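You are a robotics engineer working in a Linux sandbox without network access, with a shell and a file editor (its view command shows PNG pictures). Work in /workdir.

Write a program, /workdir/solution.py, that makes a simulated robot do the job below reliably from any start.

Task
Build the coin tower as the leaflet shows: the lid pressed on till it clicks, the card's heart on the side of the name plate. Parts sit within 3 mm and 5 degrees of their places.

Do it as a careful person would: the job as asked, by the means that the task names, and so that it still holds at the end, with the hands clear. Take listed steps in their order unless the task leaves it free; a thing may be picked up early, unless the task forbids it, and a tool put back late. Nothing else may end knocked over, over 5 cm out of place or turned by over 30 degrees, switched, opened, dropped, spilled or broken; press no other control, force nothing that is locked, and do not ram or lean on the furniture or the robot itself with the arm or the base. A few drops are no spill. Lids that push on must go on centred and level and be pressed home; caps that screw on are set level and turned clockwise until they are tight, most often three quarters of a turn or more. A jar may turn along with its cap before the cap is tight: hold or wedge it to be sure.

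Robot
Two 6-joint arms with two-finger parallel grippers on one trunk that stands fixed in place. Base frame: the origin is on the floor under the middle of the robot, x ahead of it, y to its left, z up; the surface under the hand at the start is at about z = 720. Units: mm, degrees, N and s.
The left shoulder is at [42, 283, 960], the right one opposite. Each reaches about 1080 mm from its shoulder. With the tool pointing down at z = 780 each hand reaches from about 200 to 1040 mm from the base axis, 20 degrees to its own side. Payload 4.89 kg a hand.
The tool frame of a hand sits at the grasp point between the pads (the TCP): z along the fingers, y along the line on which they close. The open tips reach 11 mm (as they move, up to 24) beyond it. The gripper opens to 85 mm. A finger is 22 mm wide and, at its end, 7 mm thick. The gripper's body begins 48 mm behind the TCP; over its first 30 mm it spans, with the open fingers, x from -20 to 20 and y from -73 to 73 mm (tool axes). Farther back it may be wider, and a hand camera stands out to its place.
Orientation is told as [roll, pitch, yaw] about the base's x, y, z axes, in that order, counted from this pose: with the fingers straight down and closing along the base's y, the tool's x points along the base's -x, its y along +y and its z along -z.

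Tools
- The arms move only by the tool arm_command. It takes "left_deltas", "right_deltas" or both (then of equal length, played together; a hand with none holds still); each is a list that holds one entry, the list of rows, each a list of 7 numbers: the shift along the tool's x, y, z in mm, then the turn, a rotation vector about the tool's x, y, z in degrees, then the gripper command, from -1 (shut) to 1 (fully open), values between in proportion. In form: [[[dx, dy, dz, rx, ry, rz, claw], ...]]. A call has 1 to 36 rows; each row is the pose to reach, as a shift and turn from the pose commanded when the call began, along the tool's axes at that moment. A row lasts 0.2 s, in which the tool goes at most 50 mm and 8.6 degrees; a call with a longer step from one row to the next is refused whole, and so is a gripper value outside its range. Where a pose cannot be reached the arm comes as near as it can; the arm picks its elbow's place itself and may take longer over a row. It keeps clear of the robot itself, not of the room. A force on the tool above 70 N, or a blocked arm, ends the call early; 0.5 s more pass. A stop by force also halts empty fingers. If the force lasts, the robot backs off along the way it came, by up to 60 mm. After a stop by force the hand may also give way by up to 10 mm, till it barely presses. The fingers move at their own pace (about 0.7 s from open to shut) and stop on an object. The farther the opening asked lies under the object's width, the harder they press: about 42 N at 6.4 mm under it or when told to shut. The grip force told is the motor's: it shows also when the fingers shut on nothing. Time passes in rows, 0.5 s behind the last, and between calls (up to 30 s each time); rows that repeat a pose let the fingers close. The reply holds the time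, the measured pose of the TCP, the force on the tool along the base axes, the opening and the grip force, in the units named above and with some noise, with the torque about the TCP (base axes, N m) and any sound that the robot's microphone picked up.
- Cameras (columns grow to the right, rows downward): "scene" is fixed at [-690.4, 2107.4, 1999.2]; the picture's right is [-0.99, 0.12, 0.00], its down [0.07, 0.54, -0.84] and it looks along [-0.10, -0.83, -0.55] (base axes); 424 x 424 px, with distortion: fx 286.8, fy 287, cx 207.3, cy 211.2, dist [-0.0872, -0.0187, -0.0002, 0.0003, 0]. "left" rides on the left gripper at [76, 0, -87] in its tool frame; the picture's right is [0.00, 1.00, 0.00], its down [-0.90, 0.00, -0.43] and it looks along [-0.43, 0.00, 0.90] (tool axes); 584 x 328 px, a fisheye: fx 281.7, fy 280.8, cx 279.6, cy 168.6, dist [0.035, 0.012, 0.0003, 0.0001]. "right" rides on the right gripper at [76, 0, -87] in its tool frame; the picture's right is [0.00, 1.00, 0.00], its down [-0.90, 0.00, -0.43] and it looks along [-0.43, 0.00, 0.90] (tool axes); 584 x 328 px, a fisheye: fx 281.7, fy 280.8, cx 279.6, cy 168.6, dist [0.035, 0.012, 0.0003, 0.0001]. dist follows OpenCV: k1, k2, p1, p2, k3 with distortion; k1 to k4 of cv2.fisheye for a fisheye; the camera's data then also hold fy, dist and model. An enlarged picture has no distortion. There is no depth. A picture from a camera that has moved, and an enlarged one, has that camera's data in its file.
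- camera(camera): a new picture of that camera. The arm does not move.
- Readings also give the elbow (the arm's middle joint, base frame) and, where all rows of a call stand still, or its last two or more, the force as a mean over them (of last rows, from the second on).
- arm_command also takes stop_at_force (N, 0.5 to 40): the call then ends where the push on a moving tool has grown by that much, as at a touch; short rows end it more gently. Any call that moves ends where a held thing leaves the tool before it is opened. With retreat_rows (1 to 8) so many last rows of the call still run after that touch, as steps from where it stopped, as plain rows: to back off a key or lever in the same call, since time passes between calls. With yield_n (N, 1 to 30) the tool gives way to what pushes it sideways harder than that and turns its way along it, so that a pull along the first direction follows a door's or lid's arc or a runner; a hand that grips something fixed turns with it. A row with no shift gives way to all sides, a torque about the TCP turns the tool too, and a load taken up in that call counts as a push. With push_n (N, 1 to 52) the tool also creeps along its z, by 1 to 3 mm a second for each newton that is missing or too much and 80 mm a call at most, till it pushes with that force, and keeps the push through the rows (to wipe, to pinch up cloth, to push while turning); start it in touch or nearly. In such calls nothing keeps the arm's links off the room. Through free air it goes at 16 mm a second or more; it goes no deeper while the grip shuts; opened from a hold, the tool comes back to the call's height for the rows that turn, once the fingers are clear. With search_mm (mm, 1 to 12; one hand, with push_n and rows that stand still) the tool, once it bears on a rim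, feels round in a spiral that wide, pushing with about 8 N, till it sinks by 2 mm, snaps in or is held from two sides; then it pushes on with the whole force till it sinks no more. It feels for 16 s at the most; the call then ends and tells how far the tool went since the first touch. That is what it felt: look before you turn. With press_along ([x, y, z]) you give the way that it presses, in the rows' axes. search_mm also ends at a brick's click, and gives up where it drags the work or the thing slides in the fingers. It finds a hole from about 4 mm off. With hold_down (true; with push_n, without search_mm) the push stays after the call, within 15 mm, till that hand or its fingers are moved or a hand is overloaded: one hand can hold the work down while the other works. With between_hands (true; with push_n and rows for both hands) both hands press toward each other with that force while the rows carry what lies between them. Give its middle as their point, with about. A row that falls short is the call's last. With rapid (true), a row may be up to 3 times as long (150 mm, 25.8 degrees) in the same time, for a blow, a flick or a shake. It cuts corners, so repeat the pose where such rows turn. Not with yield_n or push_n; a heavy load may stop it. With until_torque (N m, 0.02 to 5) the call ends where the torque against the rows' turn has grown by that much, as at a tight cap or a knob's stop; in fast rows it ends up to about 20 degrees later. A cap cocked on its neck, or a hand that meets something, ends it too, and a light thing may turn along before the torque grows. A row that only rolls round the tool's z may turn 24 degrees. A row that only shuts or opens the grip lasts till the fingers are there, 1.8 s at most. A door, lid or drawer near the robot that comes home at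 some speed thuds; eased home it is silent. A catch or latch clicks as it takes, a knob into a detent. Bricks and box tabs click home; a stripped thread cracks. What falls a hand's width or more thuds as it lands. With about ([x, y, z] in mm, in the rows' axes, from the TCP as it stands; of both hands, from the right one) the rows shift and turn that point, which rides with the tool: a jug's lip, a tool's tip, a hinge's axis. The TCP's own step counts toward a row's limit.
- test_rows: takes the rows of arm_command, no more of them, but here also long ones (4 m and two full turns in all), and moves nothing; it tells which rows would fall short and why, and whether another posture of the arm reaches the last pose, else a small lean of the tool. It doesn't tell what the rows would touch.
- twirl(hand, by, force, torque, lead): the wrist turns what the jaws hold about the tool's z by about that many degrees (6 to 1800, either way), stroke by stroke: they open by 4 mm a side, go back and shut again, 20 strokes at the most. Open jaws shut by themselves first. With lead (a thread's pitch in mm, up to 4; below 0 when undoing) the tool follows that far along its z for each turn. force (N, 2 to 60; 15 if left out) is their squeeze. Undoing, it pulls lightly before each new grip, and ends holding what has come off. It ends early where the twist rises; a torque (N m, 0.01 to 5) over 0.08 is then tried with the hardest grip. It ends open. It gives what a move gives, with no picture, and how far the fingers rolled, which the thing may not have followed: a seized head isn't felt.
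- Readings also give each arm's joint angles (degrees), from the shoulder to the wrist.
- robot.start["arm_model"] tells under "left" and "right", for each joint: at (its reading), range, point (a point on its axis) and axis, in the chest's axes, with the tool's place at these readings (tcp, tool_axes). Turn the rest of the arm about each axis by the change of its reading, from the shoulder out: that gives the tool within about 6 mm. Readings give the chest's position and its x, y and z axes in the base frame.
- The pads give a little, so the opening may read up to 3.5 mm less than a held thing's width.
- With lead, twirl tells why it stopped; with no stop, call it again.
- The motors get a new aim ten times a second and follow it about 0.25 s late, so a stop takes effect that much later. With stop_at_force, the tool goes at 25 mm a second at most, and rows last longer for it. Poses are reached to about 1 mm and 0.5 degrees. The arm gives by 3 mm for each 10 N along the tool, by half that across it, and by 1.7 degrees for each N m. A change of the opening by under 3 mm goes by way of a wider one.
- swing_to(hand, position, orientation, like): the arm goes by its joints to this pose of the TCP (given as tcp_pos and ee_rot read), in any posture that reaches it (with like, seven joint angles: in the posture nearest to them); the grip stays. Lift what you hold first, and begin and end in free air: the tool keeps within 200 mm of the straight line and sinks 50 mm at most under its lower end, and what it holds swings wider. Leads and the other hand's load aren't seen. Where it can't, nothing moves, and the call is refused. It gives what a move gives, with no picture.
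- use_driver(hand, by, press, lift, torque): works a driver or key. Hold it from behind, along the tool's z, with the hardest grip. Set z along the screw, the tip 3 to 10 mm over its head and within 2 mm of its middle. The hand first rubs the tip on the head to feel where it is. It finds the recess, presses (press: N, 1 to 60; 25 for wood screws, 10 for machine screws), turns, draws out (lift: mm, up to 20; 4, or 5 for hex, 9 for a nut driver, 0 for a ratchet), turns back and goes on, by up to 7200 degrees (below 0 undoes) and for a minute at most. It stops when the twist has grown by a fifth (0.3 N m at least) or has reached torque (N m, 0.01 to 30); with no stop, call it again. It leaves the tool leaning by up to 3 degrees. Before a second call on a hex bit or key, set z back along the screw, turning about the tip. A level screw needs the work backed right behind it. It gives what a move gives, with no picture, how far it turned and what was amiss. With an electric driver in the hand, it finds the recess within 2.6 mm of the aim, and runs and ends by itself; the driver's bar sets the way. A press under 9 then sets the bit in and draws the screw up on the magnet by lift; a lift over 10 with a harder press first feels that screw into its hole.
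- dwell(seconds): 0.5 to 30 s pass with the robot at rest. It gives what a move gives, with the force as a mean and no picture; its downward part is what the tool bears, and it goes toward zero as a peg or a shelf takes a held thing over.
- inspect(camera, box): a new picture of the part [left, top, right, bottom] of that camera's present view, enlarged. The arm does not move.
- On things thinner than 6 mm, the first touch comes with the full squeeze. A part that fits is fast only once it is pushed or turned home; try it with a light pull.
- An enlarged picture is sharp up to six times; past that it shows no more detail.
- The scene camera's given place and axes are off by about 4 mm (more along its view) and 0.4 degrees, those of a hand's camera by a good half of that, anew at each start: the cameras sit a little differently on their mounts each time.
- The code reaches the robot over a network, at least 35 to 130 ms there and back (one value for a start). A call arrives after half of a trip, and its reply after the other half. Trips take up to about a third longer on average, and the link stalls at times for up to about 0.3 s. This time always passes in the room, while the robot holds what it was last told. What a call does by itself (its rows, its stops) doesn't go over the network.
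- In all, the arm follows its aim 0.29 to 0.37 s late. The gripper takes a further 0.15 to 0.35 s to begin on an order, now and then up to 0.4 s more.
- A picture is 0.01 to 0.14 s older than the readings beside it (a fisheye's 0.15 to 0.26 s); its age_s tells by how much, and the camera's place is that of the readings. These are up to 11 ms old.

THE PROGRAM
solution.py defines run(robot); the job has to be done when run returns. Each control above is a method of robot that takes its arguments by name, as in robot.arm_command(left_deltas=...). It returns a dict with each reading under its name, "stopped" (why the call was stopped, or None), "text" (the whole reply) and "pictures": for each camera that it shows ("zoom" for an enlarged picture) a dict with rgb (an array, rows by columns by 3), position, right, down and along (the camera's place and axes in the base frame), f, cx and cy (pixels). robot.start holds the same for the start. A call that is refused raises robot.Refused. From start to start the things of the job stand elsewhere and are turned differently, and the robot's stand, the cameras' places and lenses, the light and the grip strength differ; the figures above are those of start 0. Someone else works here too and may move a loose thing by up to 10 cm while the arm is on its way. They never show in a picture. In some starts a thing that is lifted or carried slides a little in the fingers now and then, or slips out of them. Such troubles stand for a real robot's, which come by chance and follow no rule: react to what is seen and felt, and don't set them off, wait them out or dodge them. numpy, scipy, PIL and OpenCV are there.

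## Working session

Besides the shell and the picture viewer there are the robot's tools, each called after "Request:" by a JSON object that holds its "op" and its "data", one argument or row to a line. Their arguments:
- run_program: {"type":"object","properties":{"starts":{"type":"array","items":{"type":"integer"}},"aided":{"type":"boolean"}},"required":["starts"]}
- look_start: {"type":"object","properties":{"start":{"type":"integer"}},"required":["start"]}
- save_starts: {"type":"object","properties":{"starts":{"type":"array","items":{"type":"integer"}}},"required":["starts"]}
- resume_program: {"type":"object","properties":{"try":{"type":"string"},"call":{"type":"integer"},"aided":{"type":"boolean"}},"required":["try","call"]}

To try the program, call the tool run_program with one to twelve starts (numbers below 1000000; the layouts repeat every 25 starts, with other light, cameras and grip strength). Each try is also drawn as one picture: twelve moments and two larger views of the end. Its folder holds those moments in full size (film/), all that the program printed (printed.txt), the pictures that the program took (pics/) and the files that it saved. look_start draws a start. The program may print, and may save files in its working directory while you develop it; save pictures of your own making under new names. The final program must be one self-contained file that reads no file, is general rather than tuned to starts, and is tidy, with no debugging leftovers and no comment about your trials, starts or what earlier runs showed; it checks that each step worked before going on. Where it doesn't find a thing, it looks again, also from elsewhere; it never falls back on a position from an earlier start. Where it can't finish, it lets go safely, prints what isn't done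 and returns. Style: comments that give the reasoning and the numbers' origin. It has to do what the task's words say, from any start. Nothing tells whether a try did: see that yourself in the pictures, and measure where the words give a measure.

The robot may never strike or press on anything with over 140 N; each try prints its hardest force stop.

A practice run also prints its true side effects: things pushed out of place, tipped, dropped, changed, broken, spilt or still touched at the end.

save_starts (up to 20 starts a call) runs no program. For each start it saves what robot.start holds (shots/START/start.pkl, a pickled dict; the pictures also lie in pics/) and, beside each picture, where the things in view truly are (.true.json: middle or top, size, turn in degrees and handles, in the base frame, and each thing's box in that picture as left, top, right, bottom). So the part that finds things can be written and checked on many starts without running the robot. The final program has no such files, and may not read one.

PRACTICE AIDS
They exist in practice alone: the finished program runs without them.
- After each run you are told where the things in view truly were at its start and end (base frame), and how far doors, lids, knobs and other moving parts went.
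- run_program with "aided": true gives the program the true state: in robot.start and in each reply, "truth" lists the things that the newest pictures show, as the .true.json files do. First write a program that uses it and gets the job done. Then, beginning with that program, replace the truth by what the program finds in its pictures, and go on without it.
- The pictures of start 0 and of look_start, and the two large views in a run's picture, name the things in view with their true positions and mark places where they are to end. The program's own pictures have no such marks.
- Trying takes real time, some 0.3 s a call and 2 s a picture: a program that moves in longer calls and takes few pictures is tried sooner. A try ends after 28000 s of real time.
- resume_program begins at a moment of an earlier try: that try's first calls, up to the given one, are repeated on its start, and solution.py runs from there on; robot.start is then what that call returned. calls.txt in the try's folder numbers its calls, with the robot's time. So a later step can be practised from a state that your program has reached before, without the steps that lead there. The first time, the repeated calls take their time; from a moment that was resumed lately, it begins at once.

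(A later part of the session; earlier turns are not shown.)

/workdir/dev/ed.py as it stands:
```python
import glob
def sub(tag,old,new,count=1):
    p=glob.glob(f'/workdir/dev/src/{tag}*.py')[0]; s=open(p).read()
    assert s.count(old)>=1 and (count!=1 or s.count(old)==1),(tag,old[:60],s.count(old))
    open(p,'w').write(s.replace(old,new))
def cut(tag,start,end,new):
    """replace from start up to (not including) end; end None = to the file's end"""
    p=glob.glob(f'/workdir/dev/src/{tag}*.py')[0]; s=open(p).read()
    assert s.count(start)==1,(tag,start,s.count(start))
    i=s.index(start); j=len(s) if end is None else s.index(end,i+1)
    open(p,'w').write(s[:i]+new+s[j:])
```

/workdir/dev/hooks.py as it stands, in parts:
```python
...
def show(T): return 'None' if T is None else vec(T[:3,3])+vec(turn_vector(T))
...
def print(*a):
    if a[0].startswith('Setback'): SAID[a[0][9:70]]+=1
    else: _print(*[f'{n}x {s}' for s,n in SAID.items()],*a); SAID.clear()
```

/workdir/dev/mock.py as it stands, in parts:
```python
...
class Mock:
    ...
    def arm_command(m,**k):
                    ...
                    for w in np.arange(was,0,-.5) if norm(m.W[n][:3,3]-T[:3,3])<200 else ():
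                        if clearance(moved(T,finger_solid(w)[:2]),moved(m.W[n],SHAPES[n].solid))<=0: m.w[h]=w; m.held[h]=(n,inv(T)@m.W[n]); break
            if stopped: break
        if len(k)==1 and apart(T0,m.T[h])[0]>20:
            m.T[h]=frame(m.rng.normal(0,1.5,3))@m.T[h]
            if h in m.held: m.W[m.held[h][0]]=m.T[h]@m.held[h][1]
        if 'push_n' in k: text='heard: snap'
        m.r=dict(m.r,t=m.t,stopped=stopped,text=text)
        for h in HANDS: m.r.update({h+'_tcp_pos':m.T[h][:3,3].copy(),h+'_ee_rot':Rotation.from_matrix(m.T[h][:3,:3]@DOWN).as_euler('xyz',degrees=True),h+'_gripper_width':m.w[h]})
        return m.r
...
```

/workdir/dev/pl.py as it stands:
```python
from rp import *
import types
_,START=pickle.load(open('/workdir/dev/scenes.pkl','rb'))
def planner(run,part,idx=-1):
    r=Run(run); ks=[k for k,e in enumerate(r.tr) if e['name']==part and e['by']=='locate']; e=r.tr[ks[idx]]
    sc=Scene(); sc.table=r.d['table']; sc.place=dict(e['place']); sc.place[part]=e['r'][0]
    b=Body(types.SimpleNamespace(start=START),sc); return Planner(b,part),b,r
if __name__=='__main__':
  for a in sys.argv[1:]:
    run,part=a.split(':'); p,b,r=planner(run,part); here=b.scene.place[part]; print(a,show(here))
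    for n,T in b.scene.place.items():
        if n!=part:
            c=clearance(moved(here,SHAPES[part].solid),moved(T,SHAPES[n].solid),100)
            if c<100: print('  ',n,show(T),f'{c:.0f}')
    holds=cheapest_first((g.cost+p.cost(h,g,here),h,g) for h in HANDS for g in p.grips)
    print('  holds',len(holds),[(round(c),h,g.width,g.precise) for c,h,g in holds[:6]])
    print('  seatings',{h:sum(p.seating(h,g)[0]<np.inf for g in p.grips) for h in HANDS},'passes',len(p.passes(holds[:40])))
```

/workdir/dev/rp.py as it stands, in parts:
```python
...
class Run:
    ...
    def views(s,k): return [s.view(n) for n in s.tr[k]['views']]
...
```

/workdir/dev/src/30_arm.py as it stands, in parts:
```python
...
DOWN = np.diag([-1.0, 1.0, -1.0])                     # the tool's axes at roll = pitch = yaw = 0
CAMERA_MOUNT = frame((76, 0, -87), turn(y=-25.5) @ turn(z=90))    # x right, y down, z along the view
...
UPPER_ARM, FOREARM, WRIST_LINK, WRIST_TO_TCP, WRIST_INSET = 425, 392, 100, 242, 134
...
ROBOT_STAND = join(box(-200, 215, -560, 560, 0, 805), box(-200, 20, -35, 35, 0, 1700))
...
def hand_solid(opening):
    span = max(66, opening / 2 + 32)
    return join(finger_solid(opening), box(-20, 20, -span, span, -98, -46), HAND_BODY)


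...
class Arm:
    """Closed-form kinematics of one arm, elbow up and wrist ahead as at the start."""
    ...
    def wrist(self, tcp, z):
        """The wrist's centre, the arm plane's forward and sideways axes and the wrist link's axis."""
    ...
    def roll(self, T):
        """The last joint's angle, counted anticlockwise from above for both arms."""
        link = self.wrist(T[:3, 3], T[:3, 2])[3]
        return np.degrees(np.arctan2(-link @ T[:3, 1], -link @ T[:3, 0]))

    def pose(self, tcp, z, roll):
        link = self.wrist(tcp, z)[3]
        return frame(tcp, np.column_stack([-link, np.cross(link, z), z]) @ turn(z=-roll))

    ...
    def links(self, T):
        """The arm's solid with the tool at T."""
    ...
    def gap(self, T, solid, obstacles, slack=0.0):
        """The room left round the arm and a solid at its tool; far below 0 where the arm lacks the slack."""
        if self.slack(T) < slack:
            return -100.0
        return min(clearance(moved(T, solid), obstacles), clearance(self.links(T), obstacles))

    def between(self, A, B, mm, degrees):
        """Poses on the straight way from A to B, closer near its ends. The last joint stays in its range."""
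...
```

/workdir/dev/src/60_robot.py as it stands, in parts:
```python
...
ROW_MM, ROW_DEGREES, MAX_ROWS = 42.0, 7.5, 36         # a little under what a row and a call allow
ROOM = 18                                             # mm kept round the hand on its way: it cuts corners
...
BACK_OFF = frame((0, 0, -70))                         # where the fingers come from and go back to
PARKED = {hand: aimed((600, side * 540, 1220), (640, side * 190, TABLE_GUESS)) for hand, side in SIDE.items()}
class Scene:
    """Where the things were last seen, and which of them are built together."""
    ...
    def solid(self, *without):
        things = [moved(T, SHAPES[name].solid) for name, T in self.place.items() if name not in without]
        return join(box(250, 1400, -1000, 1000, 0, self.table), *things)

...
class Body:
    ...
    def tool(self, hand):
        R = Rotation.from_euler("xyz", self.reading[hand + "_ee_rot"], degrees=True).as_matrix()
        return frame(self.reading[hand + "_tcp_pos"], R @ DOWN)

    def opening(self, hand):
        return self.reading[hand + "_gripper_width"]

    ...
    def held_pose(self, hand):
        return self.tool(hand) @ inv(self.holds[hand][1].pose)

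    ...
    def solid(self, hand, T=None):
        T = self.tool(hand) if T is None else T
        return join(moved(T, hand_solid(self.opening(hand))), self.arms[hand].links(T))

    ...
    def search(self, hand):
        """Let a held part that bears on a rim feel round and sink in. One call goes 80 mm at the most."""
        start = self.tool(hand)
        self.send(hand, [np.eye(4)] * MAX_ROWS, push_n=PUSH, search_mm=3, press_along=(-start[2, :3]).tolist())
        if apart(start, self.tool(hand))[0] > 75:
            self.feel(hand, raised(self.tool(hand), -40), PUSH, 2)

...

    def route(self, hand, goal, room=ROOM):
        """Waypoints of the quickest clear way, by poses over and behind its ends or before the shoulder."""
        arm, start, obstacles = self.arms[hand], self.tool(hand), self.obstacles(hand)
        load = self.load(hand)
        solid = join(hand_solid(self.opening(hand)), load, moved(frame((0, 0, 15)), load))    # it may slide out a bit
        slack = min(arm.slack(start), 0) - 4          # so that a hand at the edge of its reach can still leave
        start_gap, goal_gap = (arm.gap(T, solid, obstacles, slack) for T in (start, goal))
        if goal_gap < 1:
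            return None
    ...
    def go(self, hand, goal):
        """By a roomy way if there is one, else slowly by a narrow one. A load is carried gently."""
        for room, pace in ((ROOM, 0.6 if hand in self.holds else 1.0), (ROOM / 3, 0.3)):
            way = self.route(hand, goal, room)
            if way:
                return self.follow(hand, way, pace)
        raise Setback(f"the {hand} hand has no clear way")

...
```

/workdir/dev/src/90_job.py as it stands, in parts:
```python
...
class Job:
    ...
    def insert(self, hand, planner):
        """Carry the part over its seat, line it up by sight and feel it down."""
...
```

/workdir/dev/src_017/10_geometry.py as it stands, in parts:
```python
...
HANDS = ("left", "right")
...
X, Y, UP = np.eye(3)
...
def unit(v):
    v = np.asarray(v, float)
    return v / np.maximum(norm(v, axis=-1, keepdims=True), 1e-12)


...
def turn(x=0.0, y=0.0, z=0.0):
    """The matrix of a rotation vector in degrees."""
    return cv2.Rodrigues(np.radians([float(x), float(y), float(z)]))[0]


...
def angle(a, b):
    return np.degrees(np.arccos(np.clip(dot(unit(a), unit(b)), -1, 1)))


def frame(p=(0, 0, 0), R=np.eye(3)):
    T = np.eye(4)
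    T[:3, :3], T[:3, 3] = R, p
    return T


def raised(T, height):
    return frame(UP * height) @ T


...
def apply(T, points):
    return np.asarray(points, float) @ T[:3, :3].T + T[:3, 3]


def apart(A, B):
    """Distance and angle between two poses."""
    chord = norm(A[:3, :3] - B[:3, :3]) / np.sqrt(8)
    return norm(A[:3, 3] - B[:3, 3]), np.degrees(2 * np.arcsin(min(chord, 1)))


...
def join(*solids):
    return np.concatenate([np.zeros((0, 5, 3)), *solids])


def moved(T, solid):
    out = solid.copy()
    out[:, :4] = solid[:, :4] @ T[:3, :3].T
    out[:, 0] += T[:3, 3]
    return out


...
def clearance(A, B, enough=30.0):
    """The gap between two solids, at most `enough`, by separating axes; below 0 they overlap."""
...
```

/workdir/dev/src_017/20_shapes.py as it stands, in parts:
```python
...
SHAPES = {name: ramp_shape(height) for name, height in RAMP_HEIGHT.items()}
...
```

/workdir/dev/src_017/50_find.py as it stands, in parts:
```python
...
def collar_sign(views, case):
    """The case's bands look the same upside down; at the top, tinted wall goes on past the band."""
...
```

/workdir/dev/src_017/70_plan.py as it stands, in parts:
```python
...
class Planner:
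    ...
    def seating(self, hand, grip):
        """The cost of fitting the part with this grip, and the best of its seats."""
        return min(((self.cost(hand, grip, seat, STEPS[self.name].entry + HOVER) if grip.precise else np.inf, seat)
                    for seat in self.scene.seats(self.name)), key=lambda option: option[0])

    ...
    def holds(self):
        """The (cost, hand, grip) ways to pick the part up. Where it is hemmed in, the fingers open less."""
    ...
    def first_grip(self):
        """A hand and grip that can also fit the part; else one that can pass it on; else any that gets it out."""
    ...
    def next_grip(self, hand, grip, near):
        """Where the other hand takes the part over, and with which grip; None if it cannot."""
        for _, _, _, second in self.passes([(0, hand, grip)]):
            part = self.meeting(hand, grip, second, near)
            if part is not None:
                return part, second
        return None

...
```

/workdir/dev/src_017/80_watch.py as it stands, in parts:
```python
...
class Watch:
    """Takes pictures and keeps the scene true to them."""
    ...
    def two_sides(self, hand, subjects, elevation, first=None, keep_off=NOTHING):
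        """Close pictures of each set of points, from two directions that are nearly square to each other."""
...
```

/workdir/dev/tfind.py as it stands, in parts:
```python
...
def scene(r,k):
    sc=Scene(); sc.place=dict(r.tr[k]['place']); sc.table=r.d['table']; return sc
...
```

View /tmp/o.png

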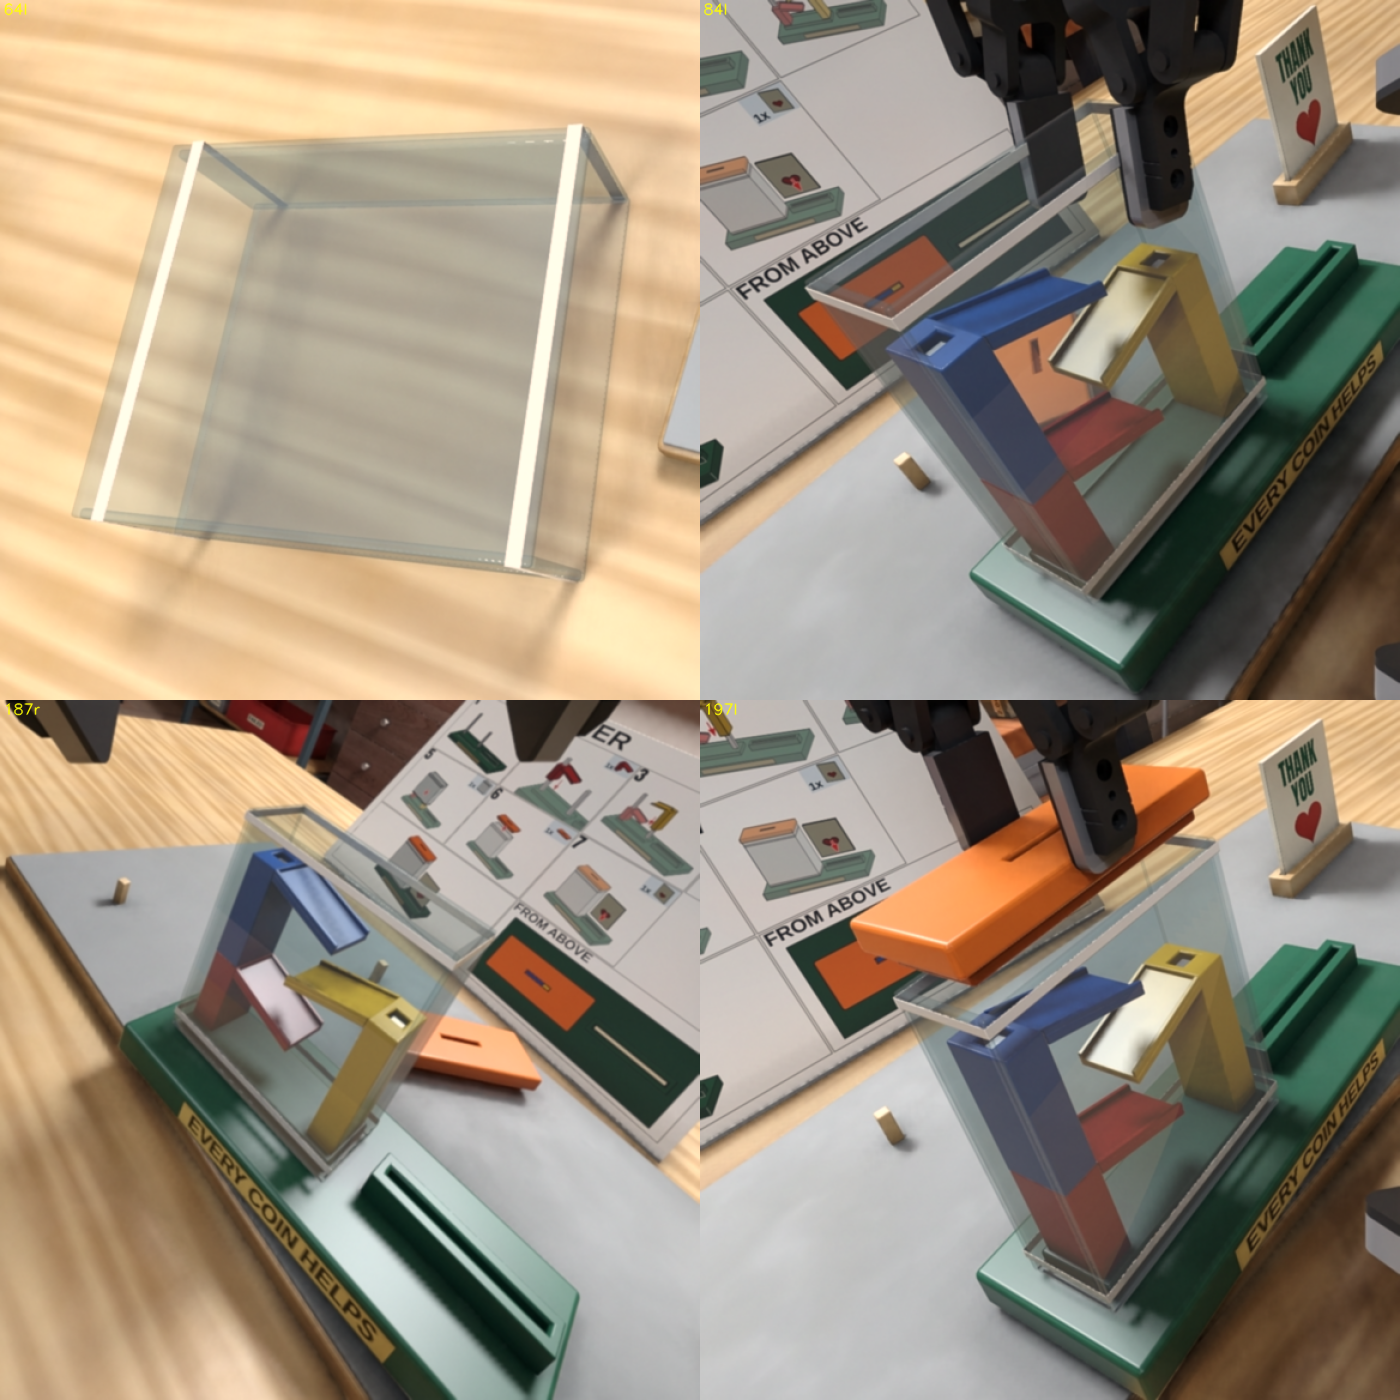

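```bash
cd /workdir/dev; cat > /tmp/a.py <<'E'
import sys; sys.path.insert(0,'/workdir/dev')
from rp import *
flip=frame(UP*129,turn(x=180))
for d in sorted(glob.glob('/workdir/runs/01[4-9]_*')):
    if not os.path.exists(d+'/trace.pkl'): continue
    r=Run(os.path.basename(d))
    for k,e in enumerate(r.tr):
        if e['name']=='case' and e['by']=='locate' and e['r'][1]>.42:
            T=e['r'][0]; V=r.views(k); sc=Scene(); sc.table=r.d['table']; sc.place=e['place']
            print(os.path.basename(d),k,f"s{e['r'][1]:.2f} zz {T[2,2]:.2f} yz {T[2,1]:.2f}",'collar',[round(float(collar_sign(V,P))) for P in (T,T@flip)],'gap',[round(float(clearance(moved(P,SHAPES['case'].solid),sc.solid('case'))),1) for P in (T,T@flip)])
E
python3 /tmp/a.py
```

```text
014_start1 55 s0.78 zz -0.01 yz -1.00 collar [47, -5] gap [-0.6, -0.6]
014_start1 63 s0.80 zz 0.00 yz 1.00 collar [45, 6] gap [-0.4, -0.4]
014_start15 64 s0.72 zz 0.00 yz -1.00 collar [50, 13] gap [-0.2, -0.2]
014_start2 53 s0.65 zz 1.00 yz 0.00 collar [16, 3] gap [0.4, -5.6]
014_start3 62 s0.72 zz 1.00 yz -0.00 collar [31, 7] gap [0.5, -5.5]
014_start4 54 s0.80 zz -0.00 yz -1.00 collar [49, -12] gap [-0.2, -0.2]
014_start8 56 s0.54 zz 1.00 yz 0.02 collar [22, 5] gap [-1.4, -7.4]
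015_start0 70 s0.66 zz 1.00 yz -0.00 collar [19, 4] gap [0.5, -5.5]
015_start16 57 s0.76 zz 1.00 yz 0.00 collar [13, 7] gap [0.3, -5.7]
015_start18 59 s0.77 zz -0.00 yz -1.00 collar [38, 10] gap [-0.3, -0.3]
015_start23 54 s0.49 zz 1.00 yz 0.02 collar [0, -2] gap [-1.4, -7.4]
015_start23 59 s0.56 zz 1.00 yz 0.00 collar [26, 3] gap [0.3, -5.7]
015_start7 72 s0.62 zz 1.00 yz 0.01 collar [16, 0] gap [0.6, -5.4]
015_start9 71 s0.62 zz 0.00 yz 1.00 collar [43, 5] gap [-0.5, -0.5]
016_start10 123 s0.68 zz 1.00 yz -0.00 collar [31, 3] gap [0.7, -5.3]
016_start10 131 s0.72 zz 0.00 yz -0.98 collar [43, 3] gap [0.7, 0.7]
016_start11 100 s0.67 zz 1.00 yz 0.00 collar [23, -10] gap [-1.4, -7.4]
016_start11 110 s0.64 zz -0.00 yz 1.00 collar [16, -2] gap [-0.3, -0.3]
016_start11 122 s0.65 zz 0.01 yz -1.00 collar [16, -4] gap [-1.7, -1.8]
016_start12 84 s0.60 zz 1.00 yz -0.00 collar [16, 11] gap [-1.2, -7.2]
016_start12 91 s0.70 zz 1.00 yz -0.00 collar [26, 11] gap [0.6, -5.4]
016_start12 98 s0.59 zz -0.00 yz -1.00 collar [54, 20] gap [-0.1, -0.1]
016_start12 108 s0.72 zz -0.01 yz -1.00 collar [54, -9] gap [-1.5, -7.4]
016_start12 117 s0.63 zz -0.01 yz 1.00 collar [54, 31] gap [-0.2, -0.2]
016_start13 112 s0.79 zz -1.00 yz 0.00 collar [33, 21] gap [-6.0, -0.0]
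016_start13 125 s0.74 zz 1.00 yz 0.00 collar [3, -19] gap [-1.4, -7.4]
016_start13 135 s0.73 zz 1.00 yz 0.00 collar [-1, -17] gap [-1.2, -7.2]
016_start14 90 s0.74 zz 0.01 yz -1.00 collar [51, 22] gap [-1.0, -1.0]
016_start14 100 s0.71 zz 1.00 yz 0.00 collar [-1, -16] gap [-1.8, -7.8]
016_start14 109 s0.71 zz 1.00 yz -0.00 collar [-5, -14] gap [-1.8, -7.8]
016_start17 105 s0.80 zz -0.00 yz -1.00 collar [53, 3] gap [0.4, 0.4]
016_start17 115 s0.72 zz -0.05 yz 1.00 collar [38, -2] gap [0.2, 0.5]
016_start17 125 s0.68 zz 1.00 yz 0.01 collar [21, 7] gap [3.1, -0.2]
016_start17 145 s0.69 zz -1.00 yz 0.01 collar [35, 11] gap [-0.4, 5.6]
016_start17 161 s0.69 zz -1.00 yz -0.00 collar [40, 32] gap [-0.6, 5.4]
016_start5 98 s0.61 zz 1.00 yz -0.01 collar [-2, -9] gap [-1.0, -7.0]
016_start5 107 s0.54 zz 0.00 yz 0.00 collar [12, -12] gap [-1.3, -1.3]
016_start5 116 s0.56 zz -0.00 yz -0.00 collar [40, -4] gap [-0.4, -0.4]
016_start6 93 s0.66 zz 1.00 yz -0.00 collar [7, -7] gap [-0.6, -6.6]
016_start6 100 s0.77 zz -0.00 yz -0.95 collar [42, -1] gap [0.5, 0.5]
016_start6 114 s0.72 zz -0.04 yz 1.00 collar [49, -5] gap [-0.4, -0.4]
016_start6 124 s0.76 zz 1.00 yz 0.00 collar [13, -25] gap [-1.0, -5.8]
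017_start1 58 s0.78 zz -0.01 yz 1.00 collar [48, -6] gap [-0.3, -0.3]
017_start19 58 s0.63 zz 1.00 yz 0.01 collar [17, 10] gap [-0.2, -6.2]
017_start2 61 s0.73 zz 1.00 yz -0.00 collar [19, 3] gap [0.2, -5.8]
017_start20 56 s0.68 zz 1.00 yz 0.00 collar [26, 23] gap [-0.6, -6.6]
017_start21 54 s0.77 zz 1.00 yz -0.00 collar [20, -3] gap [0.1, -5.9]
017_start22 54 s0.69 zz 1.00 yz 0.00 collar [18, -14] gap [-0.9, -6.9]
017_start24 56 s0.79 zz 1.00 yz -0.00 collar [11, -4] gap [-2.4, -6.1]
017_start5 88 s0.61 zz 1.00 yz -0.01 collar [0, -9] gap [-1.1, -7.1]
018_start100 58 s0.71 zz 1.00 yz 0.00 collar [27, 7] gap [0.6, -5.4]
018_start101 54 s0.69 zz -0.00 yz 1.00 collar [50, -7] gap [0.2, 0.2]
018_start102 54 s0.64 zz 1.00 yz -0.00 collar [19, -7] gap [0.1, -5.9]
018_start103 63 s0.74 zz 1.00 yz 0.00 collar [20, 17] gap [1.1, -4.9]
018_start104 57 s0.84 zz -0.00 yz 1.00 collar [50, -11] gap [-0.1, -0.1]
018_start105 68 s0.69 zz 1.00 yz -0.00 collar [9, -17] gap [0.5, -5.5]
018_start106 81 s0.64 zz 1.00 yz -0.00 collar [24, 3] gap [0.6, -5.4]
018_start107 67 s0.64 zz 1.00 yz -0.01 collar [11, -1] gap [0.5, -5.5]
018_start108 68 s0.69 zz 1.00 yz -0.00 collar [20, -5] gap [0.2, -5.8]
018_start109 57 s0.81 zz -0.00 yz 1.00 collar [42, 1] gap [0.3, 0.3]
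018_start109 107 s0.72 zz 1.00 yz -0.01 collar [15, 0] gap [4.9, -1.1]
018_start110 74 s0.70 zz 1.00 yz -0.00 collar [30, 7] gap [0.4, -5.6]
018_start111 54 s0.66 zz 1.00 yz -0.00 collar [8, -6] gap [0.3, -5.7]
```

```bash
cd /workdir; grep -B7 -A3 'nowhere' runs/018_start106/log.txt | cut -c1-170 | head -40; echo; grep -B12 -A8 'no grip' runs/018_start105/log.txt | cut -c1-170;  grep -B10 -A4 'put down' runs/018_start105/log.txt | cut -c1-170
```

```text
149 #20 confirmed red [20] 0.91
153   grasp:feel r  w50.2 F[-0.7 0.0 -0.2] 
155   grasp:set_fingers r  w29.9 F[0.1 -0.1 0.2] 
157   let_go:set_fingers l  w25.9 F[0.1 -0.2 -0.0] 
160   back_off:feel l  w25.9 F[0.4 0.2 -1.0] 
174   park:set_fingers l  w85.4 F[0.2 0.1 0.1] 
196 #21 confirmed red [21] 0.65
204 SETBACK the left camera has nowhere to look from face < two_sides < sight < insert < install
211   lift_clear:feel r  w29.9 F[0.0 -0.3 -0.1] 
220 #22 confirmed red [24] 0.66
228 SETBACK the left camera has nowhere to look from face < two_sides < sight < insert < install
236   lift_clear:feel r  w29.9 F[-0.1 -0.2 -0.2] 
245 #23 confirmed red [27] 0.67
253 SETBACK the left camera has nowhere to look from face < two_sides < sight < insert < install
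260   lift_clear:feel r  w29.9 F[0.3 -0.1 -0.1] 
280   go:follow r  w0.0 F[-0.4 0.1 0.9] row 17 (right hand): the held thing left the tool heard: thud
280 SETBACK the red slipped out of the fingers send < send < follow < go < put_down < recover

803 #86 grasp:fit lid v102-104 0.86  d [0.1 -0.0 -0.0][-0.0 -0.0 -0.0] 0s
803 #87 confirmed lid [104] 0.96
807   grasp:feel r  w68.6 F[0.4 -0.1 0.6] 
809   grasp:set_fingers r  w48.1 F[0.0 -0.0 0.2] 
811   lift_clear:feel r  w48.1 F[-0.4 -0.2 0.1] 
823   go:follow r  w5.9 F[-0.8 0.7 0.7] row 17 (right hand): the held thing left the tool heard: thud
823 SETBACK the lid slipped out of the fingers send < send < follow < go < insert < install
834   park:set_fingers r  w85.3 F[0.1 0.0 0.0] 
834 #88 take_stock:fit base v105-106 0.61  d [-0.6 -0.0 0.4][1.4 0.0 0.5] 0s
834 #89 take_stock:fit card v105-106 0.71  d [-2.2 1.9 0.3][1.3 1.2 0.5] 0s
861 #90 search:find lid v107-110 0.77 [588.5 8.6 737.5][130.8 123.3 0.8] d [81.9 -117.1 -145.0][-4.9 -179.7 -0.9] 2s
872 #91 locate:find lid v111-112 0.75 [588.8 8.2 739.4][123.4 -130.8 -0.2] d [-0.3 0.3 -1.9][-0.3 -1.1 179.9] 1s
872 SETBACK no grip reaches the lid where it lies holds < first_grip < pick < install
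880 #92 take_stock:fit base v113-114 0.58  d [-0.7 -0.4 -0.1][0.5 -0.1 0.6] 0s
880 #93 take_stock:fit card v113-114 0.71  d [-1.6 1.6 0.4][1.1 1.0 0.5] 0s
900 #94 search:find lid v115-118 0.67 [588.5 7.8 737.7][123.3 -131.1 -0.3] d [0.4 0.2 1.7][0.0 -0.1 0.1] 2s
911 #95 locate:find lid v119-120 0.74 [588.5 8.2 739.1][-130.6 -123.4 0.2] d [-0.4 0.1 -1.4][-0.0 0.2 179.7] 1s
911 PLAN lid right w48 [-50.7 0.0 -6.5][0.0 24.0 0.0] -
921   grasp:set_fingers r  w56.6 F[0.1 0.1 -0.1] 
931 #96 grasp:fit lid v119-121 0.75  d [0.2 0.2 0.3][-0.2 -0.3 0.3] 0s
931 #97 confirmed lid [121] 0.90
94 PLAN red left w30 [57.9 0.0 39.6][-0.0 -114.8 -0.0] -
98   grasp:set_fingers l  w50.5 F[0.0 0.1 -0.1] 
110 #16 grasp:fit red v14-16 0.86  d [0.0 0.0 0.2][-0.2 -0.0 0.1] 0s
110 #17 confirmed red [16] 0.97
114   grasp:feel l  w50.5 F[-0.1 -0.1 0.6] 
116   grasp:set_fingers l  w29.8 F[0.0 0.1 0.1] 
118   lift_clear:feel l  w29.8 F[-0.4 -0.1 -1.0] 
128   lower:feel l rel[-325.0 95.2 -43.4][0.6 0.1 -180.0] w29.8 F[-0.8 4.3 8.8] 
131   let_go:set_fingers l  w49.9 F[-0.1 0.3 0.1] 
134   back_off:feel l  w49.9 F[-0.6 -0.2 0.0] 
134 SETBACK the red had to be put down to be taken anew hand_over < install
146   park:set_fingers l  w85.2 F[0.0 -0.1 0.0] 
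146 #18 take_stock:fit base v17-18 0.67  d [-0.5 -0.4 -0.3][-0.1 -0.1 0.0] 0s
146 #19 take_stock:fit yellow v17-18 0.65  d [-0.9 -0.5 -0.1][-0.3 0.2 0.3] 0s
146 #20 take_stock:fit blue v17-18 0.44  d [-0.9 -0.7 0.1][-0.6 0.7 2.9] 0s
```

```bash
cd /workdir/dev; grep -m3 -E 'PLAN|PASS' ../runs/018_start106/log.txt; cat > /tmp/a.py <<'E'
import sys; sys.path.insert(0,'/workdir/dev')
from pl import *
p,b,r=planner('018_start106','red',0)
b.reading=dict(b.reading)
def put(h,T,w=None):
    b.reading.update({h+'_tcp_pos':T[:3,3].copy(),h+'_ee_rot':Rotation.from_matrix(T[:3,:3]@DOWN).as_euler('xyz',degrees=True)})
    if w is not None: b.reading[h+'_gripper_width']=w
h,g=p.first_grip(); _,g=p.next_grip(h,g,b.scene.place['red'][:3,3]); h='right'; seat=p.seating(h,g)[1]; del b.scene.place['red']
put(h,raised(seat,150)@g.pose,30); b.holds[h]=('red',g); put('left',PARKED['left']); print(show(b.tool(h)),b.arms[h].roll(b.tool(h)))
def follow(hand,goals,pace=1):
    print('way',[show(T) for T in goals]); put(hand,goals[-1])
b.follow=follow
b.picture=lambda h,p=None: types.SimpleNamespace(eye=(b.tool(h)@CAMERA_MOUNT)[:3,3])
_r=b.route
def route(h,T,*a):
    w=_r(h,T,*a)
    if w is None: print('  no',show(T),round(b.arms[h].roll(T)))
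    return w
b.route=route
mid=SHAPES['red'].mid; pts=apply(b.held_pose(h),np.concatenate([mid,mid[mid[:,2]<5]-30*UP]))
print(r.d['views'][22]['told'][:3,3])
V=Watch(b).two_sides('left',[pts],25,keep_off=b.solid(h,seat@g.pose)); print([v.eye for v in V])
E
python3 /tmp/a.py 2>&1 | tail -24 | cut -c1-260
```

```text
91 PLAN red left w6 [49.9 -20.3 30.6][4.7 -107.2 -112.3] -
116 PASS [530.7 199.7 860.3][-35.9 -61.2 135.8] w30 [-3.9 0.0 34.4][0.0 144.0 0.0] P
344 PLAN red left w30 [-8.4 0.0 47.9][0.0 156.0 0.0] P
[604.7  87.4 945.3] [180.  36.  90.] -137.00000747584036
[ 358.    128.79 1037.16]
way ['[ 491.8  433.3 1169. ] [180.   22.7  96.5]', '[424.9  59.1 969.8] [111.8 -31.   74.9]']
  no [ 730.2  170.3 1004. ] [-117.     5.1  133.7] -73
  no [ 718.7  182.7 1003.4] [-121.3   38.9  119.7] -111
  no [732.1 189.4 966.3] [-111.9  -35.2  152.1] -37
  no [696.5 223.2 936. ] [-99.8 -34.1 159.9] -45
  no [ 716.8  152.3 1037.2] [-129.2    9.5  127.4] -70
  no [ 706.2  301.4 1031.1] [-123.3   41.4  132.6] -111
  no [ 728.1  173.8 1002.4] [-123.1  -26.6  153.1] -34
  no [ 714.3  262.7 1086. ] [171.1  52.   50.4] -151
  no [727.4 305.9 994.7] [-105.6    1.1  151.8] -76
  no [ 696.7  193.5 1013.3] [-123.3  -14.8  159.9] -37
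  no [ 711.9  162.6 1033.3] [135.4  37.2 -19.2] 162
  no [ 686.3  288.8 1067.6] [127.2  27.7   1. ] 161
Traceback (most recent call last):
  File "/tmp/a.py", line 22, in <module>
    V=Watch(b).two_sides('left',[pts],25,keep_off=b.solid(h,seat@g.pose)); print([v.eye for v in V])
  File "/workdir/dev/src/80_watch.py", line 32, in two_sides
    self.body.face(hand, subjects[0], wanted, 280, keep_off=keep_off)
    ~~~~~~~~~~~~~~^^^^^^^^^^^^^^^^^^^^^^^^^^^^^^^^^^^^^^^^^^^^^^^^^^^
  File "/workdir/dev/src/60_robot.py", line 218, in face
    raise Setback(f"the {hand} camera has nowhere to look from")
dbg.Setback: the left camera has nowhere to look from
```

```bash
cd /workdir/dev; cat > /tmp/e.py <<'E'
import sys; sys.path.insert(0,'/workdir/dev')
from ed import *
cut('60','    def route(self, hand, goal, room=ROOM):','    def go(','''    def detours(self, hand, T):
        """Poses that a way from or to T may lead by: over it, behind it, nearer to the shoulder and before that."""
        arm = self.arms[hand]
        homeward = frame(120 * unit((arm.root - T[:3, 3]) * (1, 1, 0)))
        home = arm.pose(np.array([520, arm.side * 280, self.scene.table]), -UP, arm.roll(T))
        return [raised(P, lift) for P in (T, T @ BACK_OFF @ BACK_OFF, homeward @ T, home)
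                for lift in {max(0, self.scene.table + height - P[2, 3]) for height in (0, 170, 270, 400)}]

    def route(self, hand, goal, room=ROOM):
        """Waypoints of the quickest way that leaves this much room, or None."""
        arm, start, obstacles = self.arms[hand], self.tool(hand), self.obstacles(hand)
        load = self.load(hand)
        solid = join(hand_solid(self.opening(hand)), load, moved(frame((0, 0, 15)), load))    # it may slide out a bit
        slack = min(arm.slack(start), 0) - 4          # so that a hand at the edge of its reach can still leave
        start_gap, goal_gap = (arm.gap(T, solid, obstacles, slack) for T in (start, goal))
        if goal_gap < 1:
            return None

        def clear(P):
            # Near its ends a way cannot have more room than they have.
            gone, to_go = apart(start, P)[0], apart(P, goal)[0]
            needed = min(room, start_gap - 2 + 0.05 * gone, goal_gap - 2 + 0.05 * to_go)
            return arm.gap(P, solid, obstacles, slack) >= (needed if gone < 80 else max(needed, 0))

        stops = [start, goal, *(P for T in (start, goal, PARKED[hand]) for P in self.detours(hand, T) if clear(P))]
        rows = np.array([[max(np.divide(apart(A, B), (ROW_MM, ROW_DEGREES))) + 3 for B in stops] for A in stops])
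        checked = set()
        while True:                                   # legs are checked only when the quickest way needs them
            _, onward = dijkstra(rows, indices=1, return_predecessors=True)
            if onward[0] < 0:
                return None
            way = [0]
            while way[-1] != 1:
                way.append(onward[way[-1]])
            for a, b in set(zip(way, way[1:])) - checked:
                checked.add((a, b))
                if not all(map(clear, arm.between(stops[a], stops[b], 25, 12))):
                    rows[a, b] = rows[b, a] = np.inf
            if np.isfinite(rows[way[:-1], way[1:]]).all():
                return [stops[k] for k in way[1:]]

''')
E
python3 /tmp/e.py; time python3 /tmp/a.py 2>&1 | tail -24 | cut -c1-360
```

```text
[604.7  87.4 945.3] [180.  36.  90.] -137.00000747584036
[ 358.    128.79 1037.16]
way ['[ 491.8  433.3 1169. ] [180.   22.7  96.5]', '[424.9  59.1 969.8] [111.8 -31.   74.9]']
  no [ 730.2  170.3 1004. ] [-117.     5.1  133.7] -73
  no [ 718.7  182.7 1003.4] [-121.3   38.9  119.7] -111
  no [732.1 189.4 966.3] [-111.9  -35.2  152.1] -37
way ['[ 491.8  433.3 1169. ] [180.   22.7  96.5]', '[ 611.8  437.  1169. ] [180.   22.7  96.5]', '[696.5 223.2 936. ] [-99.8 -34.1 159.9]']
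[array([ 359.57,  126.97, 1036.66]), array([674.69, 322.54, 990.79])]
real	0m3.379s
user	0m3.390s
sys	0m0.058s
```

```bash
cd /workdir; grep -B14 -A6 'slid too far' runs/018_start100/log.txt runs/018_start107/log.txt -h | cut -c1-170; grep -A12 'rel.* 6.8\]' runs/018_start104/log.txt | cut -c1-170; grep 'measure_tower\|take_stock:fit base' runs/018_start104/log.txt | awk '{print $1,$3,$4,$8,$9,$10,$11,$12}' | grep -E '[^0-9][1-9][0-9]*\.[0-9]\]$'
```

```text
464 #57 take_stock:fit card v67-68 0.68  d [-1.8 0.3 -0.8][0.4 0.5 -0.2] 0s
473 #58 locate:find case v69-70 0.71 [502.7 165.2 731.8][0.0 0.3 88.1] d [-0.2 -1.2 -0.0][-0.7 -0.2 -0.2] 4s
473    collar [26.9 6.7]
473 PLAN case left w44 [0.0 0.0 120.0][0.0 180.0 0.0] P
480   grasp:set_fingers l  w64.2 F[0.1 -0.2 -0.0] 
488 #59 grasp:fit case v69-71 0.70  d [-0.1 -0.0 -0.0][-0.0 0.3 0.1] 0s
488 #60 confirmed case [71] 0.90
492   grasp:feel l  w64.2 F[-0.3 -0.8 -0.1] 
494   grasp:set_fingers l  w44.3 F[-0.2 0.0 0.0] 
497   lift_clear:feel l  w44.3 F[0.0 0.2 -2.0] 
503 #61 confirmed case [72] 0.51
518 #62 measure_held:best_fit case v73-77 0.64  d [-0.7 -0.1 -29.5][0.1 0.0 0.4] 3s
518    collar [68.5 -35.6]
518 #63 measure_tower:best_fit base v73-77 0.58  d [0.3 0.4 0.1][-0.0 0.0 -0.1] 0s
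518 SETBACK the case has slid too far in the fingers sight < insert < install
524   lift_clear:feel l  w44.3 F[0.4 0.3 -1.3] 
524 PASS [620.1 -25.8 806.7][-17.6 -17.7 -88.6] w44 [38.5 0.0 118.5][166.3 0.0 -68.9] P
556   face:follow r  w85.3 F[0.6 -0.1 -0.5]  right hand out of reach, approached as far as the arm can: row 14 (row 14: the arm would meet the robot's body; short by 9.0 
556 #64 measure_held:best_fit case v78-80 0.71  d [-1.0 0.3 0.0][-0.2 -0.1 -0.7] 2s
556    collar [40.8 -9.9]
560   grasp:set_fingers r  w64.5 F[-0.2 0.1 0.2] 
--
354 #41 take_stock:fit case v47-48 0.56  d [-0.7 2.1 1.1][1.4 0.5 -0.9] 0s
354 #42 take_stock:fit lid v47-48 0.68  d [-0.1 -0.5 0.4][-0.8 -0.2 -0.1] 0s
354 #43 take_stock:fit card v47-48 0.69  d [6.7 -4.6 5.0][0.5 1.1 -0.8] 0s
362 #44 locate:find blue v49-50 0.88 [714.3 324.0 725.2][-44.9 26.4 112.0] d [-0.1 0.5 -0.2][0.3 -0.1 0.2] 1s
362 PLAN blue left w30 [0.0 0.0 50.7][0.0 180.0 0.0] P
366   grasp:set_fingers l  w50.2 F[0.2 -0.1 -0.1] 
376 #45 grasp:fit blue v49-51 0.88  d [-0.0 0.2 -0.0][0.1 -0.0 -0.1] 0s
376 #46 confirmed blue [51] 0.95
380   grasp:feel l  w50.2 F[-0.2 0.2 0.4] 
382   grasp:set_fingers l  w30.3 F[-0.1 0.2 0.2] 
385   lift_clear:feel l  w30.3 F[0.6 0.1 -1.2] 
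403 #47 confirmed blue [52] 0.42
417 #48 measure_held:best_fit blue v53-57 0.69  d [16.0 0.2 -16.6][0.4 0.4 0.1] 4s
417 #49 measure_tower:best_fit base v53-57 0.53  d [0.1 0.2 -0.7][0.0 0.0 0.0] 0s
417 SETBACK the blue has slid too far in the fingers sight < insert < install
423   lift_clear:feel l  w30.3 F[-0.0 -0.1 -0.3] 
443   lower:feel l rel[-147.0 113.3 -71.6][0.3 -0.5 89.8] w30.3 F[0.4 0.0 0.4] row 24 (left hand): FORCE
445   let_go:set_fingers l  w50.6 F[-0.1 0.1 -0.1] 
449   back_off:feel l  w50.6 F[-0.1 1.0 -0.4] 
449 SETBACK the blue had to be put down to be taken anew hand_over < install
456   park:set_fingers l  w85.1 F[0.1 0.1 0.0] 
633   lower:feel r rel[-0.8 0.2 6.8][-0.0 0.5 -0.2] w44.0 F[-0.9 -0.2 0.1] row 11 (right hand): FORCE
650   insert:search r rel[1.2 1.0 7.1][-0.7 0.6 -4.7] w44.0 F[-0.6 -1.1 6.3] 
653   insert:feel r rel[4.4 2.9 11.9][-0.3 0.4 -4.4] w44.0 F[0.5 -1.9 3.8] 
666 #66 measure_held:best_fit case v76-80 0.69  d [-0.8 -0.1 -5.3][0.0 0.4 0.3] 3s
666    collar [61.1 -65.3]
666 #67 measure_tower:best_fit base v76-80 0.55  d [-2.7 -5.0 0.2][0.0 -0.0 -3.8] 0s
672   insert:feel r rel[1.5 0.1 14.4][0.1 -0.3 -0.0] w44.0 F[0.1 -0.3 -1.6] 
686 #68 measure_held:best_fit case v81-85 0.70  d [0.3 0.1 -0.2][-0.1 -0.1 -0.1] 4s
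686    collar [84.2 -51.8]
686 #69 measure_tower:best_fit base v81-85 0.56  d [-0.4 -0.7 0.1][0.0 0.0 0.3] 0s
694   lower:feel r rel[0.4 0.1 0.8][-0.2 -0.0 -0.2] w44.0 F[0.7 -0.2 0.8] row 12 (right hand): FORCE
696   let_go:set_fingers r  w64.5 F[0.2 0.0 0.3] 
700   back_off:feel r  w64.5 F[0.5 -0.1 0.8] 
666 measure_tower:best_fit base [-2.7 -5.0 0.2][0.0 -0.0 -3.8]
846 take_stock:fit base [-0.2 -0.1 0.0][0.3 -0.2 1.0]
```

```bash
cd /workdir; awk '/DONE blue/{f=1} /^650/{f=0} f' runs/018_start104/log.txt | grep -v 'take_stock\|set_fingers' | cut -c1-170; grep -h 'out of reach' runs/01[5-8]*/log.txt | cut -c1-330
```

```text
463 DONE blue
479 #57 locate:find case v63-64 0.84 [637.2 313.0 741.6][1.6 -126.7 -126.6] d [0.3 0.2 -0.4][0.3 0.1 0.6] 2s
479    collar [49.8 -11.1]
479 PLAN case left w3 [55.5 8.0 -7.4][23.5 -23.5 87.8] -
491 #58 grasp:fit case v63-65 0.82  d [0.2 0.2 0.1][-0.0 -0.0 0.1] 0s
491 #59 confirmed case [65] 0.92
494   grasp:feel l  w22.9 F[-1.0 -0.3 -0.3] 
499   lift_clear:feel l  w3.1 F[-0.3 0.0 -1.6] 
499 PASS [638.5 263.8 857.7][81.2 8.0 -36.1] w44 [-1.3 0.0 119.8][0.0 165.0 0.0] P
536 #60 measure_held:best_fit case v66-68 0.74  d [0.1 -4.6 1.1][4.7 0.3 0.2] 2s
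536    collar [44.1 1.9]
550 #61 grasp:fit case v66-69 0.77  d [-0.1 -0.1 -0.0][-0.1 0.0 -0.0] 0s
550 #62 confirmed case [69] 0.91
554   grasp:feel r  w64.2 F[0.2 0.3 0.7] 
562   back_off:feel l  w22.7 F[-0.1 0.5 0.6] 
591 #63 confirmed case [70] 0.91
595   insert:feel r rel[-0.2 1.2 123.4][0.2 0.1 0.2] w44.0 F[-0.4 -0.5 -1.0] 
613 #64 measure_held:best_fit case v71-75 0.66  d [-0.4 -0.4 0.1][-0.0 0.3 -0.2] 3s
613    collar [72.4 0.2]
613 #65 measure_tower:best_fit base v71-75 0.60  d [0.1 1.3 -0.5][0.0 -0.0 -0.3] 0s
624   lower:feel r rel[0.7 -0.8 70.6][0.1 -0.1 -0.3] w44.0 F[-0.4 0.0 -2.2] 
630   lower:feel r rel[-0.2 0.5 17.9][0.1 -0.1 0.2] w44.0 F[-0.1 0.9 -1.6] 
633   lower:feel r rel[-0.8 0.2 6.8][-0.0 0.5 -0.2] w44.0 F[-0.9 -0.2 0.1] row 11 (right hand): FORCE
805   face:follow l  w85.4 F[-0.7 0.0 -0.4]  left hand out of reach, approached as far as the arm can: row 16 (row 16: the arm would meet the robot's body; short by 8.0 mm and 5.0 degrees)
825   face:follow l  w85.4 F[0.3 -0.1 0.2]  left hand out of reach, approached as far as the arm can: row 31 (row 31: the arm would meet the robot's body; short by 10.0 mm and 3.0 degrees)
826   face:follow l  w85.4 F[-0.2 -0.2 -0.8]  left hand out of reach, approached as far as the arm can: row 1 (row 1: the arm would meet the robot's body; short by 12.0 mm and 4.0 degrees)
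836   face:follow l  w85.4 F[-0.3 -0.3 0.3]  left hand out of reach, approached as far as the arm can: row 3 (row 3: the arm would meet the robot's body; short by 2.0 mm and 4.0 degrees)
886   face:follow l  w85.4 F[-0.9 0.3 -0.1]  left hand out of reach, approached as far as the arm can: row 15 (row 15: the arm would meet the robot's body; short by 4.0 mm and 2.0 degrees)
1092   face:follow l  w84.9 F[-0.3 0.0 -0.7]  left hand out of reach, approached as far as the arm can: row 22 (row 22: the arm would meet the robot's body; short by 4.0 mm and 3.0 degrees)
958   face:follow l  w85.0 F[-0.1 0.2 -0.2]  left hand out of reach, approached as far as the arm can: row 11 (row 11: the arm would meet the robot's body; short by 7.0 mm and 4.0 degrees)
818   follow:follow l  w2.9 F[0.0 0.8 -1.6] row 8 (right hand): the force on the tool passed its limit at 76 N (the readings are from after the stop) (hand on the other arm) left hand out of reach, approached as far as the arm can: row 8 (row 8: the arm would meet the other arm; short by 3.0 mm and 4.0 degrees)
936   follow:follow l  w3.5 F[-17.8 -3.0 -1.9]  left hand out of reach, approached as far as the arm can: row 9 (row 9: the arm would meet the other arm; short by 5.0 mm and 4.0 degrees)
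937   lower:feel l rel[-252.2 45.5 29.6][-13.3 5.6 9.5] w3.5 F[-17.2 -2.8 -2.3]  left hand out of reach, approached as far as the arm can: row 3 (row 3: the arm would meet the other arm; short by 4.0 mm and 0.0 degrees)
938   lower:feel l rel[-252.3 45.5 29.6][-13.3 5.6 9.5] w3.5 F[-18.1 -2.3 -2.5]  left hand out of reach, approached as far as the arm can: row 2 (row 2: the arm would meet the other arm; short by 4.0 mm and 0.0 degrees)
952   follow:follow l  w2.7 F[0.7 0.2 -1.8]  left hand out of reach, approached as far as the arm can: row 11 (row 11: the arm would meet the other arm; short by 12.0 mm and 2.0 degrees)
1238   follow:follow l  w85.1 F[0.7 0.4 0.7]  left hand out of reach, approached as far as the arm can: row 11 (row 11: the arm would meet the robot's body; short by 32.0 mm and 0.0 degrees)
2224   follow:follow l  w85.1 F[-0.5 0.2 0.7]  left hand out of reach, approached as far as the arm can: row 3 (row 3: the arm would meet the robot's body; short by 10.0 mm and 3.0 degrees)
500   face:follow r  w85.0 F[-0.6 0.7 0.2]  right hand out of reach, approached as far as the arm can: row 11 (row 11: the arm would meet the robot's body; short by 9.0 mm and 6.0 degrees)
808   face:follow l  w84.5 F[0.6 0.7 0.8]  left hand out of reach, approached as far as the arm can: row 20 (row 20: the arm would meet the robot's body; short by 6.0 mm and 6.0 degrees)
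1245   face:follow l  w85.4 F[0.0 -0.1 -0.5]  left hand out of reach, approached as far as the arm can: row 7 (row 7: the arm would meet the robot's body; short by 10.0 mm and 6.0 degrees)
1248   face:follow l  w85.4 F[0.1 -0.2 -0.4]  left hand out of reach, approached as far as the arm can: row 2 (row 2: the arm would meet the robot's body; short by 6.0 mm and 5.0 degrees)
1250   go:follow l  w85.4 F[-0.4 0.1 -0.2]  left hand out of reach, approached as far as the arm can: row 1 (row 1: the arm would meet the robot's body; short by 10.0 mm and 2.0 degrees)
556   face:follow r  w85.3 F[0.6 -0.1 -0.5]  right hand out of reach, approached as far as the arm can: row 14 (row 14: the arm would meet the robot's body; short by 9.0 mm and 6.0 degrees)
685   face:follow l  w85.1 F[0.8 -0.2 0.0]  left hand out of reach, approached as far as the arm can: row 16 (row 16: the arm would meet the robot's body; short by 10.0 mm and 6.0 degrees)
418   face:follow l  w85.2 F[-0.7 0.9 0.4]  left hand out of reach, approached as far as the arm can: row 25 (row 25: the arm would meet the robot's body; short by 5.0 mm and 6.0 degrees)
718   face:follow r  w85.0 F[0.1 0.4 -0.6]  right hand out of reach, approached as far as the arm can: row 14 (row 14: the arm would meet the robot's body; short by 13.0 mm and 8.0 degrees)
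1028   face:follow r  w85.1 F[0.2 0.1 -0.5]  right hand out of reach, approached as far as the arm can: row 13 (row 13: the arm would meet the robot's body; short by 10.0 mm and 7.0 degrees)
1060   face:follow r  w85.1 F[-0.1 -0.6 0.8]  right hand out of reach, approached as far as the arm can: row 18 (row 18: the arm would meet the robot's body; short by 7.0 mm and 7.0 degrees)
```

```bash
cd /workdir/dev; cat > /tmp/a.py <<'E'
import sys,re; sys.path.insert(0,'/workdir/dev')
from pl import *
arms={h:Arm(h,START) for h in HANDS}
for d in sorted(glob.glob('/workdir/runs/01[5-9]_*')):
    if not os.path.exists(d+'/trace.pkl'): continue
    r=Run(os.path.basename(d))
    for h,poses,other,text in r.d['short']:
        m=re.search(r"\(row (\d+): the arm would meet the robot's body",text)
        if not m: continue
        T=poses[int(m[1])-1]; a=arms[h]; L=a.links(T); H=moved(T,hand_solid(85))
        c,ah,sw,link=a.wrist(T[:3,3],T[:3,2]); k=c-WRIST_LINK*link-a.root
        print(os.path.basename(d),h[0],T[:3,3].round(),f'out {k@ah:.0f} up {k[2]:.0f} side {a.side*T[:3,2]@sw:.2f} link-fore {angle(link,L[1,1]):.0f} roll {a.roll(T):.0f}','own',[round(float(clearance(H,L[i:i+1],99))) for i in range(2)],'stand',round(float(clearance(join(H,L),ROBOT_STAND,99))))
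E
python3 /tmp/a.py
```

```text
Traceback (most recent call last):
  File "/tmp/a.py", line 7, in <module>
    for h,poses,other,text in r.d['short']:
                              ~~~^^^^^^^^^
KeyError: 'short'
```

```bash
cd /workdir/dev; sed -i "s/r.d\['short'\]/r.d.get('short',[])/" /tmp/a.py; python3 /tmp/a.py
```

```text
016_start17 l [599. -61. 846.] out 762 up 19 side 0.91 link-fore 44 roll -88 own [99, 0] stand 80
016_start17 l [ 440.  -14. 1009.] out 436 up -10 side 0.89 link-fore 134 roll -132 own [99, 2] stand 52
017_start2 r [474. 108. 913.] out 535 up 53 side 0.84 link-fore 62 roll 112 own [99, 9] stand 47
017_start22 l [560. -36. 879.] out 524 up -29 side 0.87 link-fore 87 roll -129 own [99, -10] stand 63
017_start5 l [ 567. -132.  856.] out 695 up 21 side 0.93 link-fore 5 roll -78 own [99, -2] stand 65
017_start5 l [ 572. -136.  856.] out 703 up 22 side 0.93 link-fore 3 roll -77 own [99, 1] stand 65
017_start5 l [ 572. -132.  859.] out 706 up 27 side 0.93 link-fore 1 roll -78 own [99, 2] stand 66
018_start100 r [472.  64. 930.] out 497 up 35 side 0.89 link-fore 73 roll 88 own [99, 7] stand 51
018_start102 l [ 512. -136.  873.] out 581 up -13 side 0.88 link-fore 67 roll -92 own [99, 6] stand 50
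018_start104 l [513.   5. 960.] out 459 up 52 side 0.86 link-fore 84 roll -111 own [99, -6] stand 75
018_start105 r [571. 160. 895.] out 646 up 38 side 0.85 link-fore 48 roll 105 own [99, 9] stand 66
018_start105 r [555. 146. 952.] out 603 up 44 side 0.88 link-fore 70 roll 96 own [99, 8] stand 63
018_start105 r [574. 167. 980.] out 665 up 143 side 0.84 link-fore 28 roll 119 own [99, 8] stand 68
```

```bash
cd /workdir/dev; sed -i "s/'own',\[round(float(clearance(H,L\[i:i+1\],99))) for i in range(2)\]/'own',[round(float(clearance(moved(T,HAND_BODY[i:i+1]),L[1:2],99))) for i in range(4)],[round(float(clearance(moved(T,HAND_BODY[i:i+1]),L[2:3],99))) for i in range(4)]/" /tmp/a.py; python3 /tmp/a.py | cut -d' ' -f1,2,8- | sed 's/.*own/own/'
```

```text
own [0, 70, 23, 30] [22, 44, 44, 52] stand 80
own [16, 49, 56, 59] [8, 37, 93, 80] stand 52
own [13, 65, 52, 50] [12, 49, 72, 68] stand 47
own [10, 37, 84, 72] [8, 42, 90, 79] stand 63
own [12, 52, 18, 33] [16, 50, 26, 39] stand 65
own [12, 49, 19, 34] [16, 50, 25, 39] stand 65
own [12, 45, 23, 36] [16, 50, 26, 40] stand 66
own [7, 59, 32, 38] [22, 44, 43, 51] stand 51
own [6, 64, 31, 38] [22, 44, 49, 55] stand 50
own [16, 44, 64, 60] [12, 47, 71, 68] stand 75
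own [11, 69, 42, 47] [15, 47, 64, 64] stand 66
own [9, 62, 38, 42] [19, 45, 54, 58] stand 63
own [29, 57, 69, 71] [10, 49, 79, 72] stand 68
```

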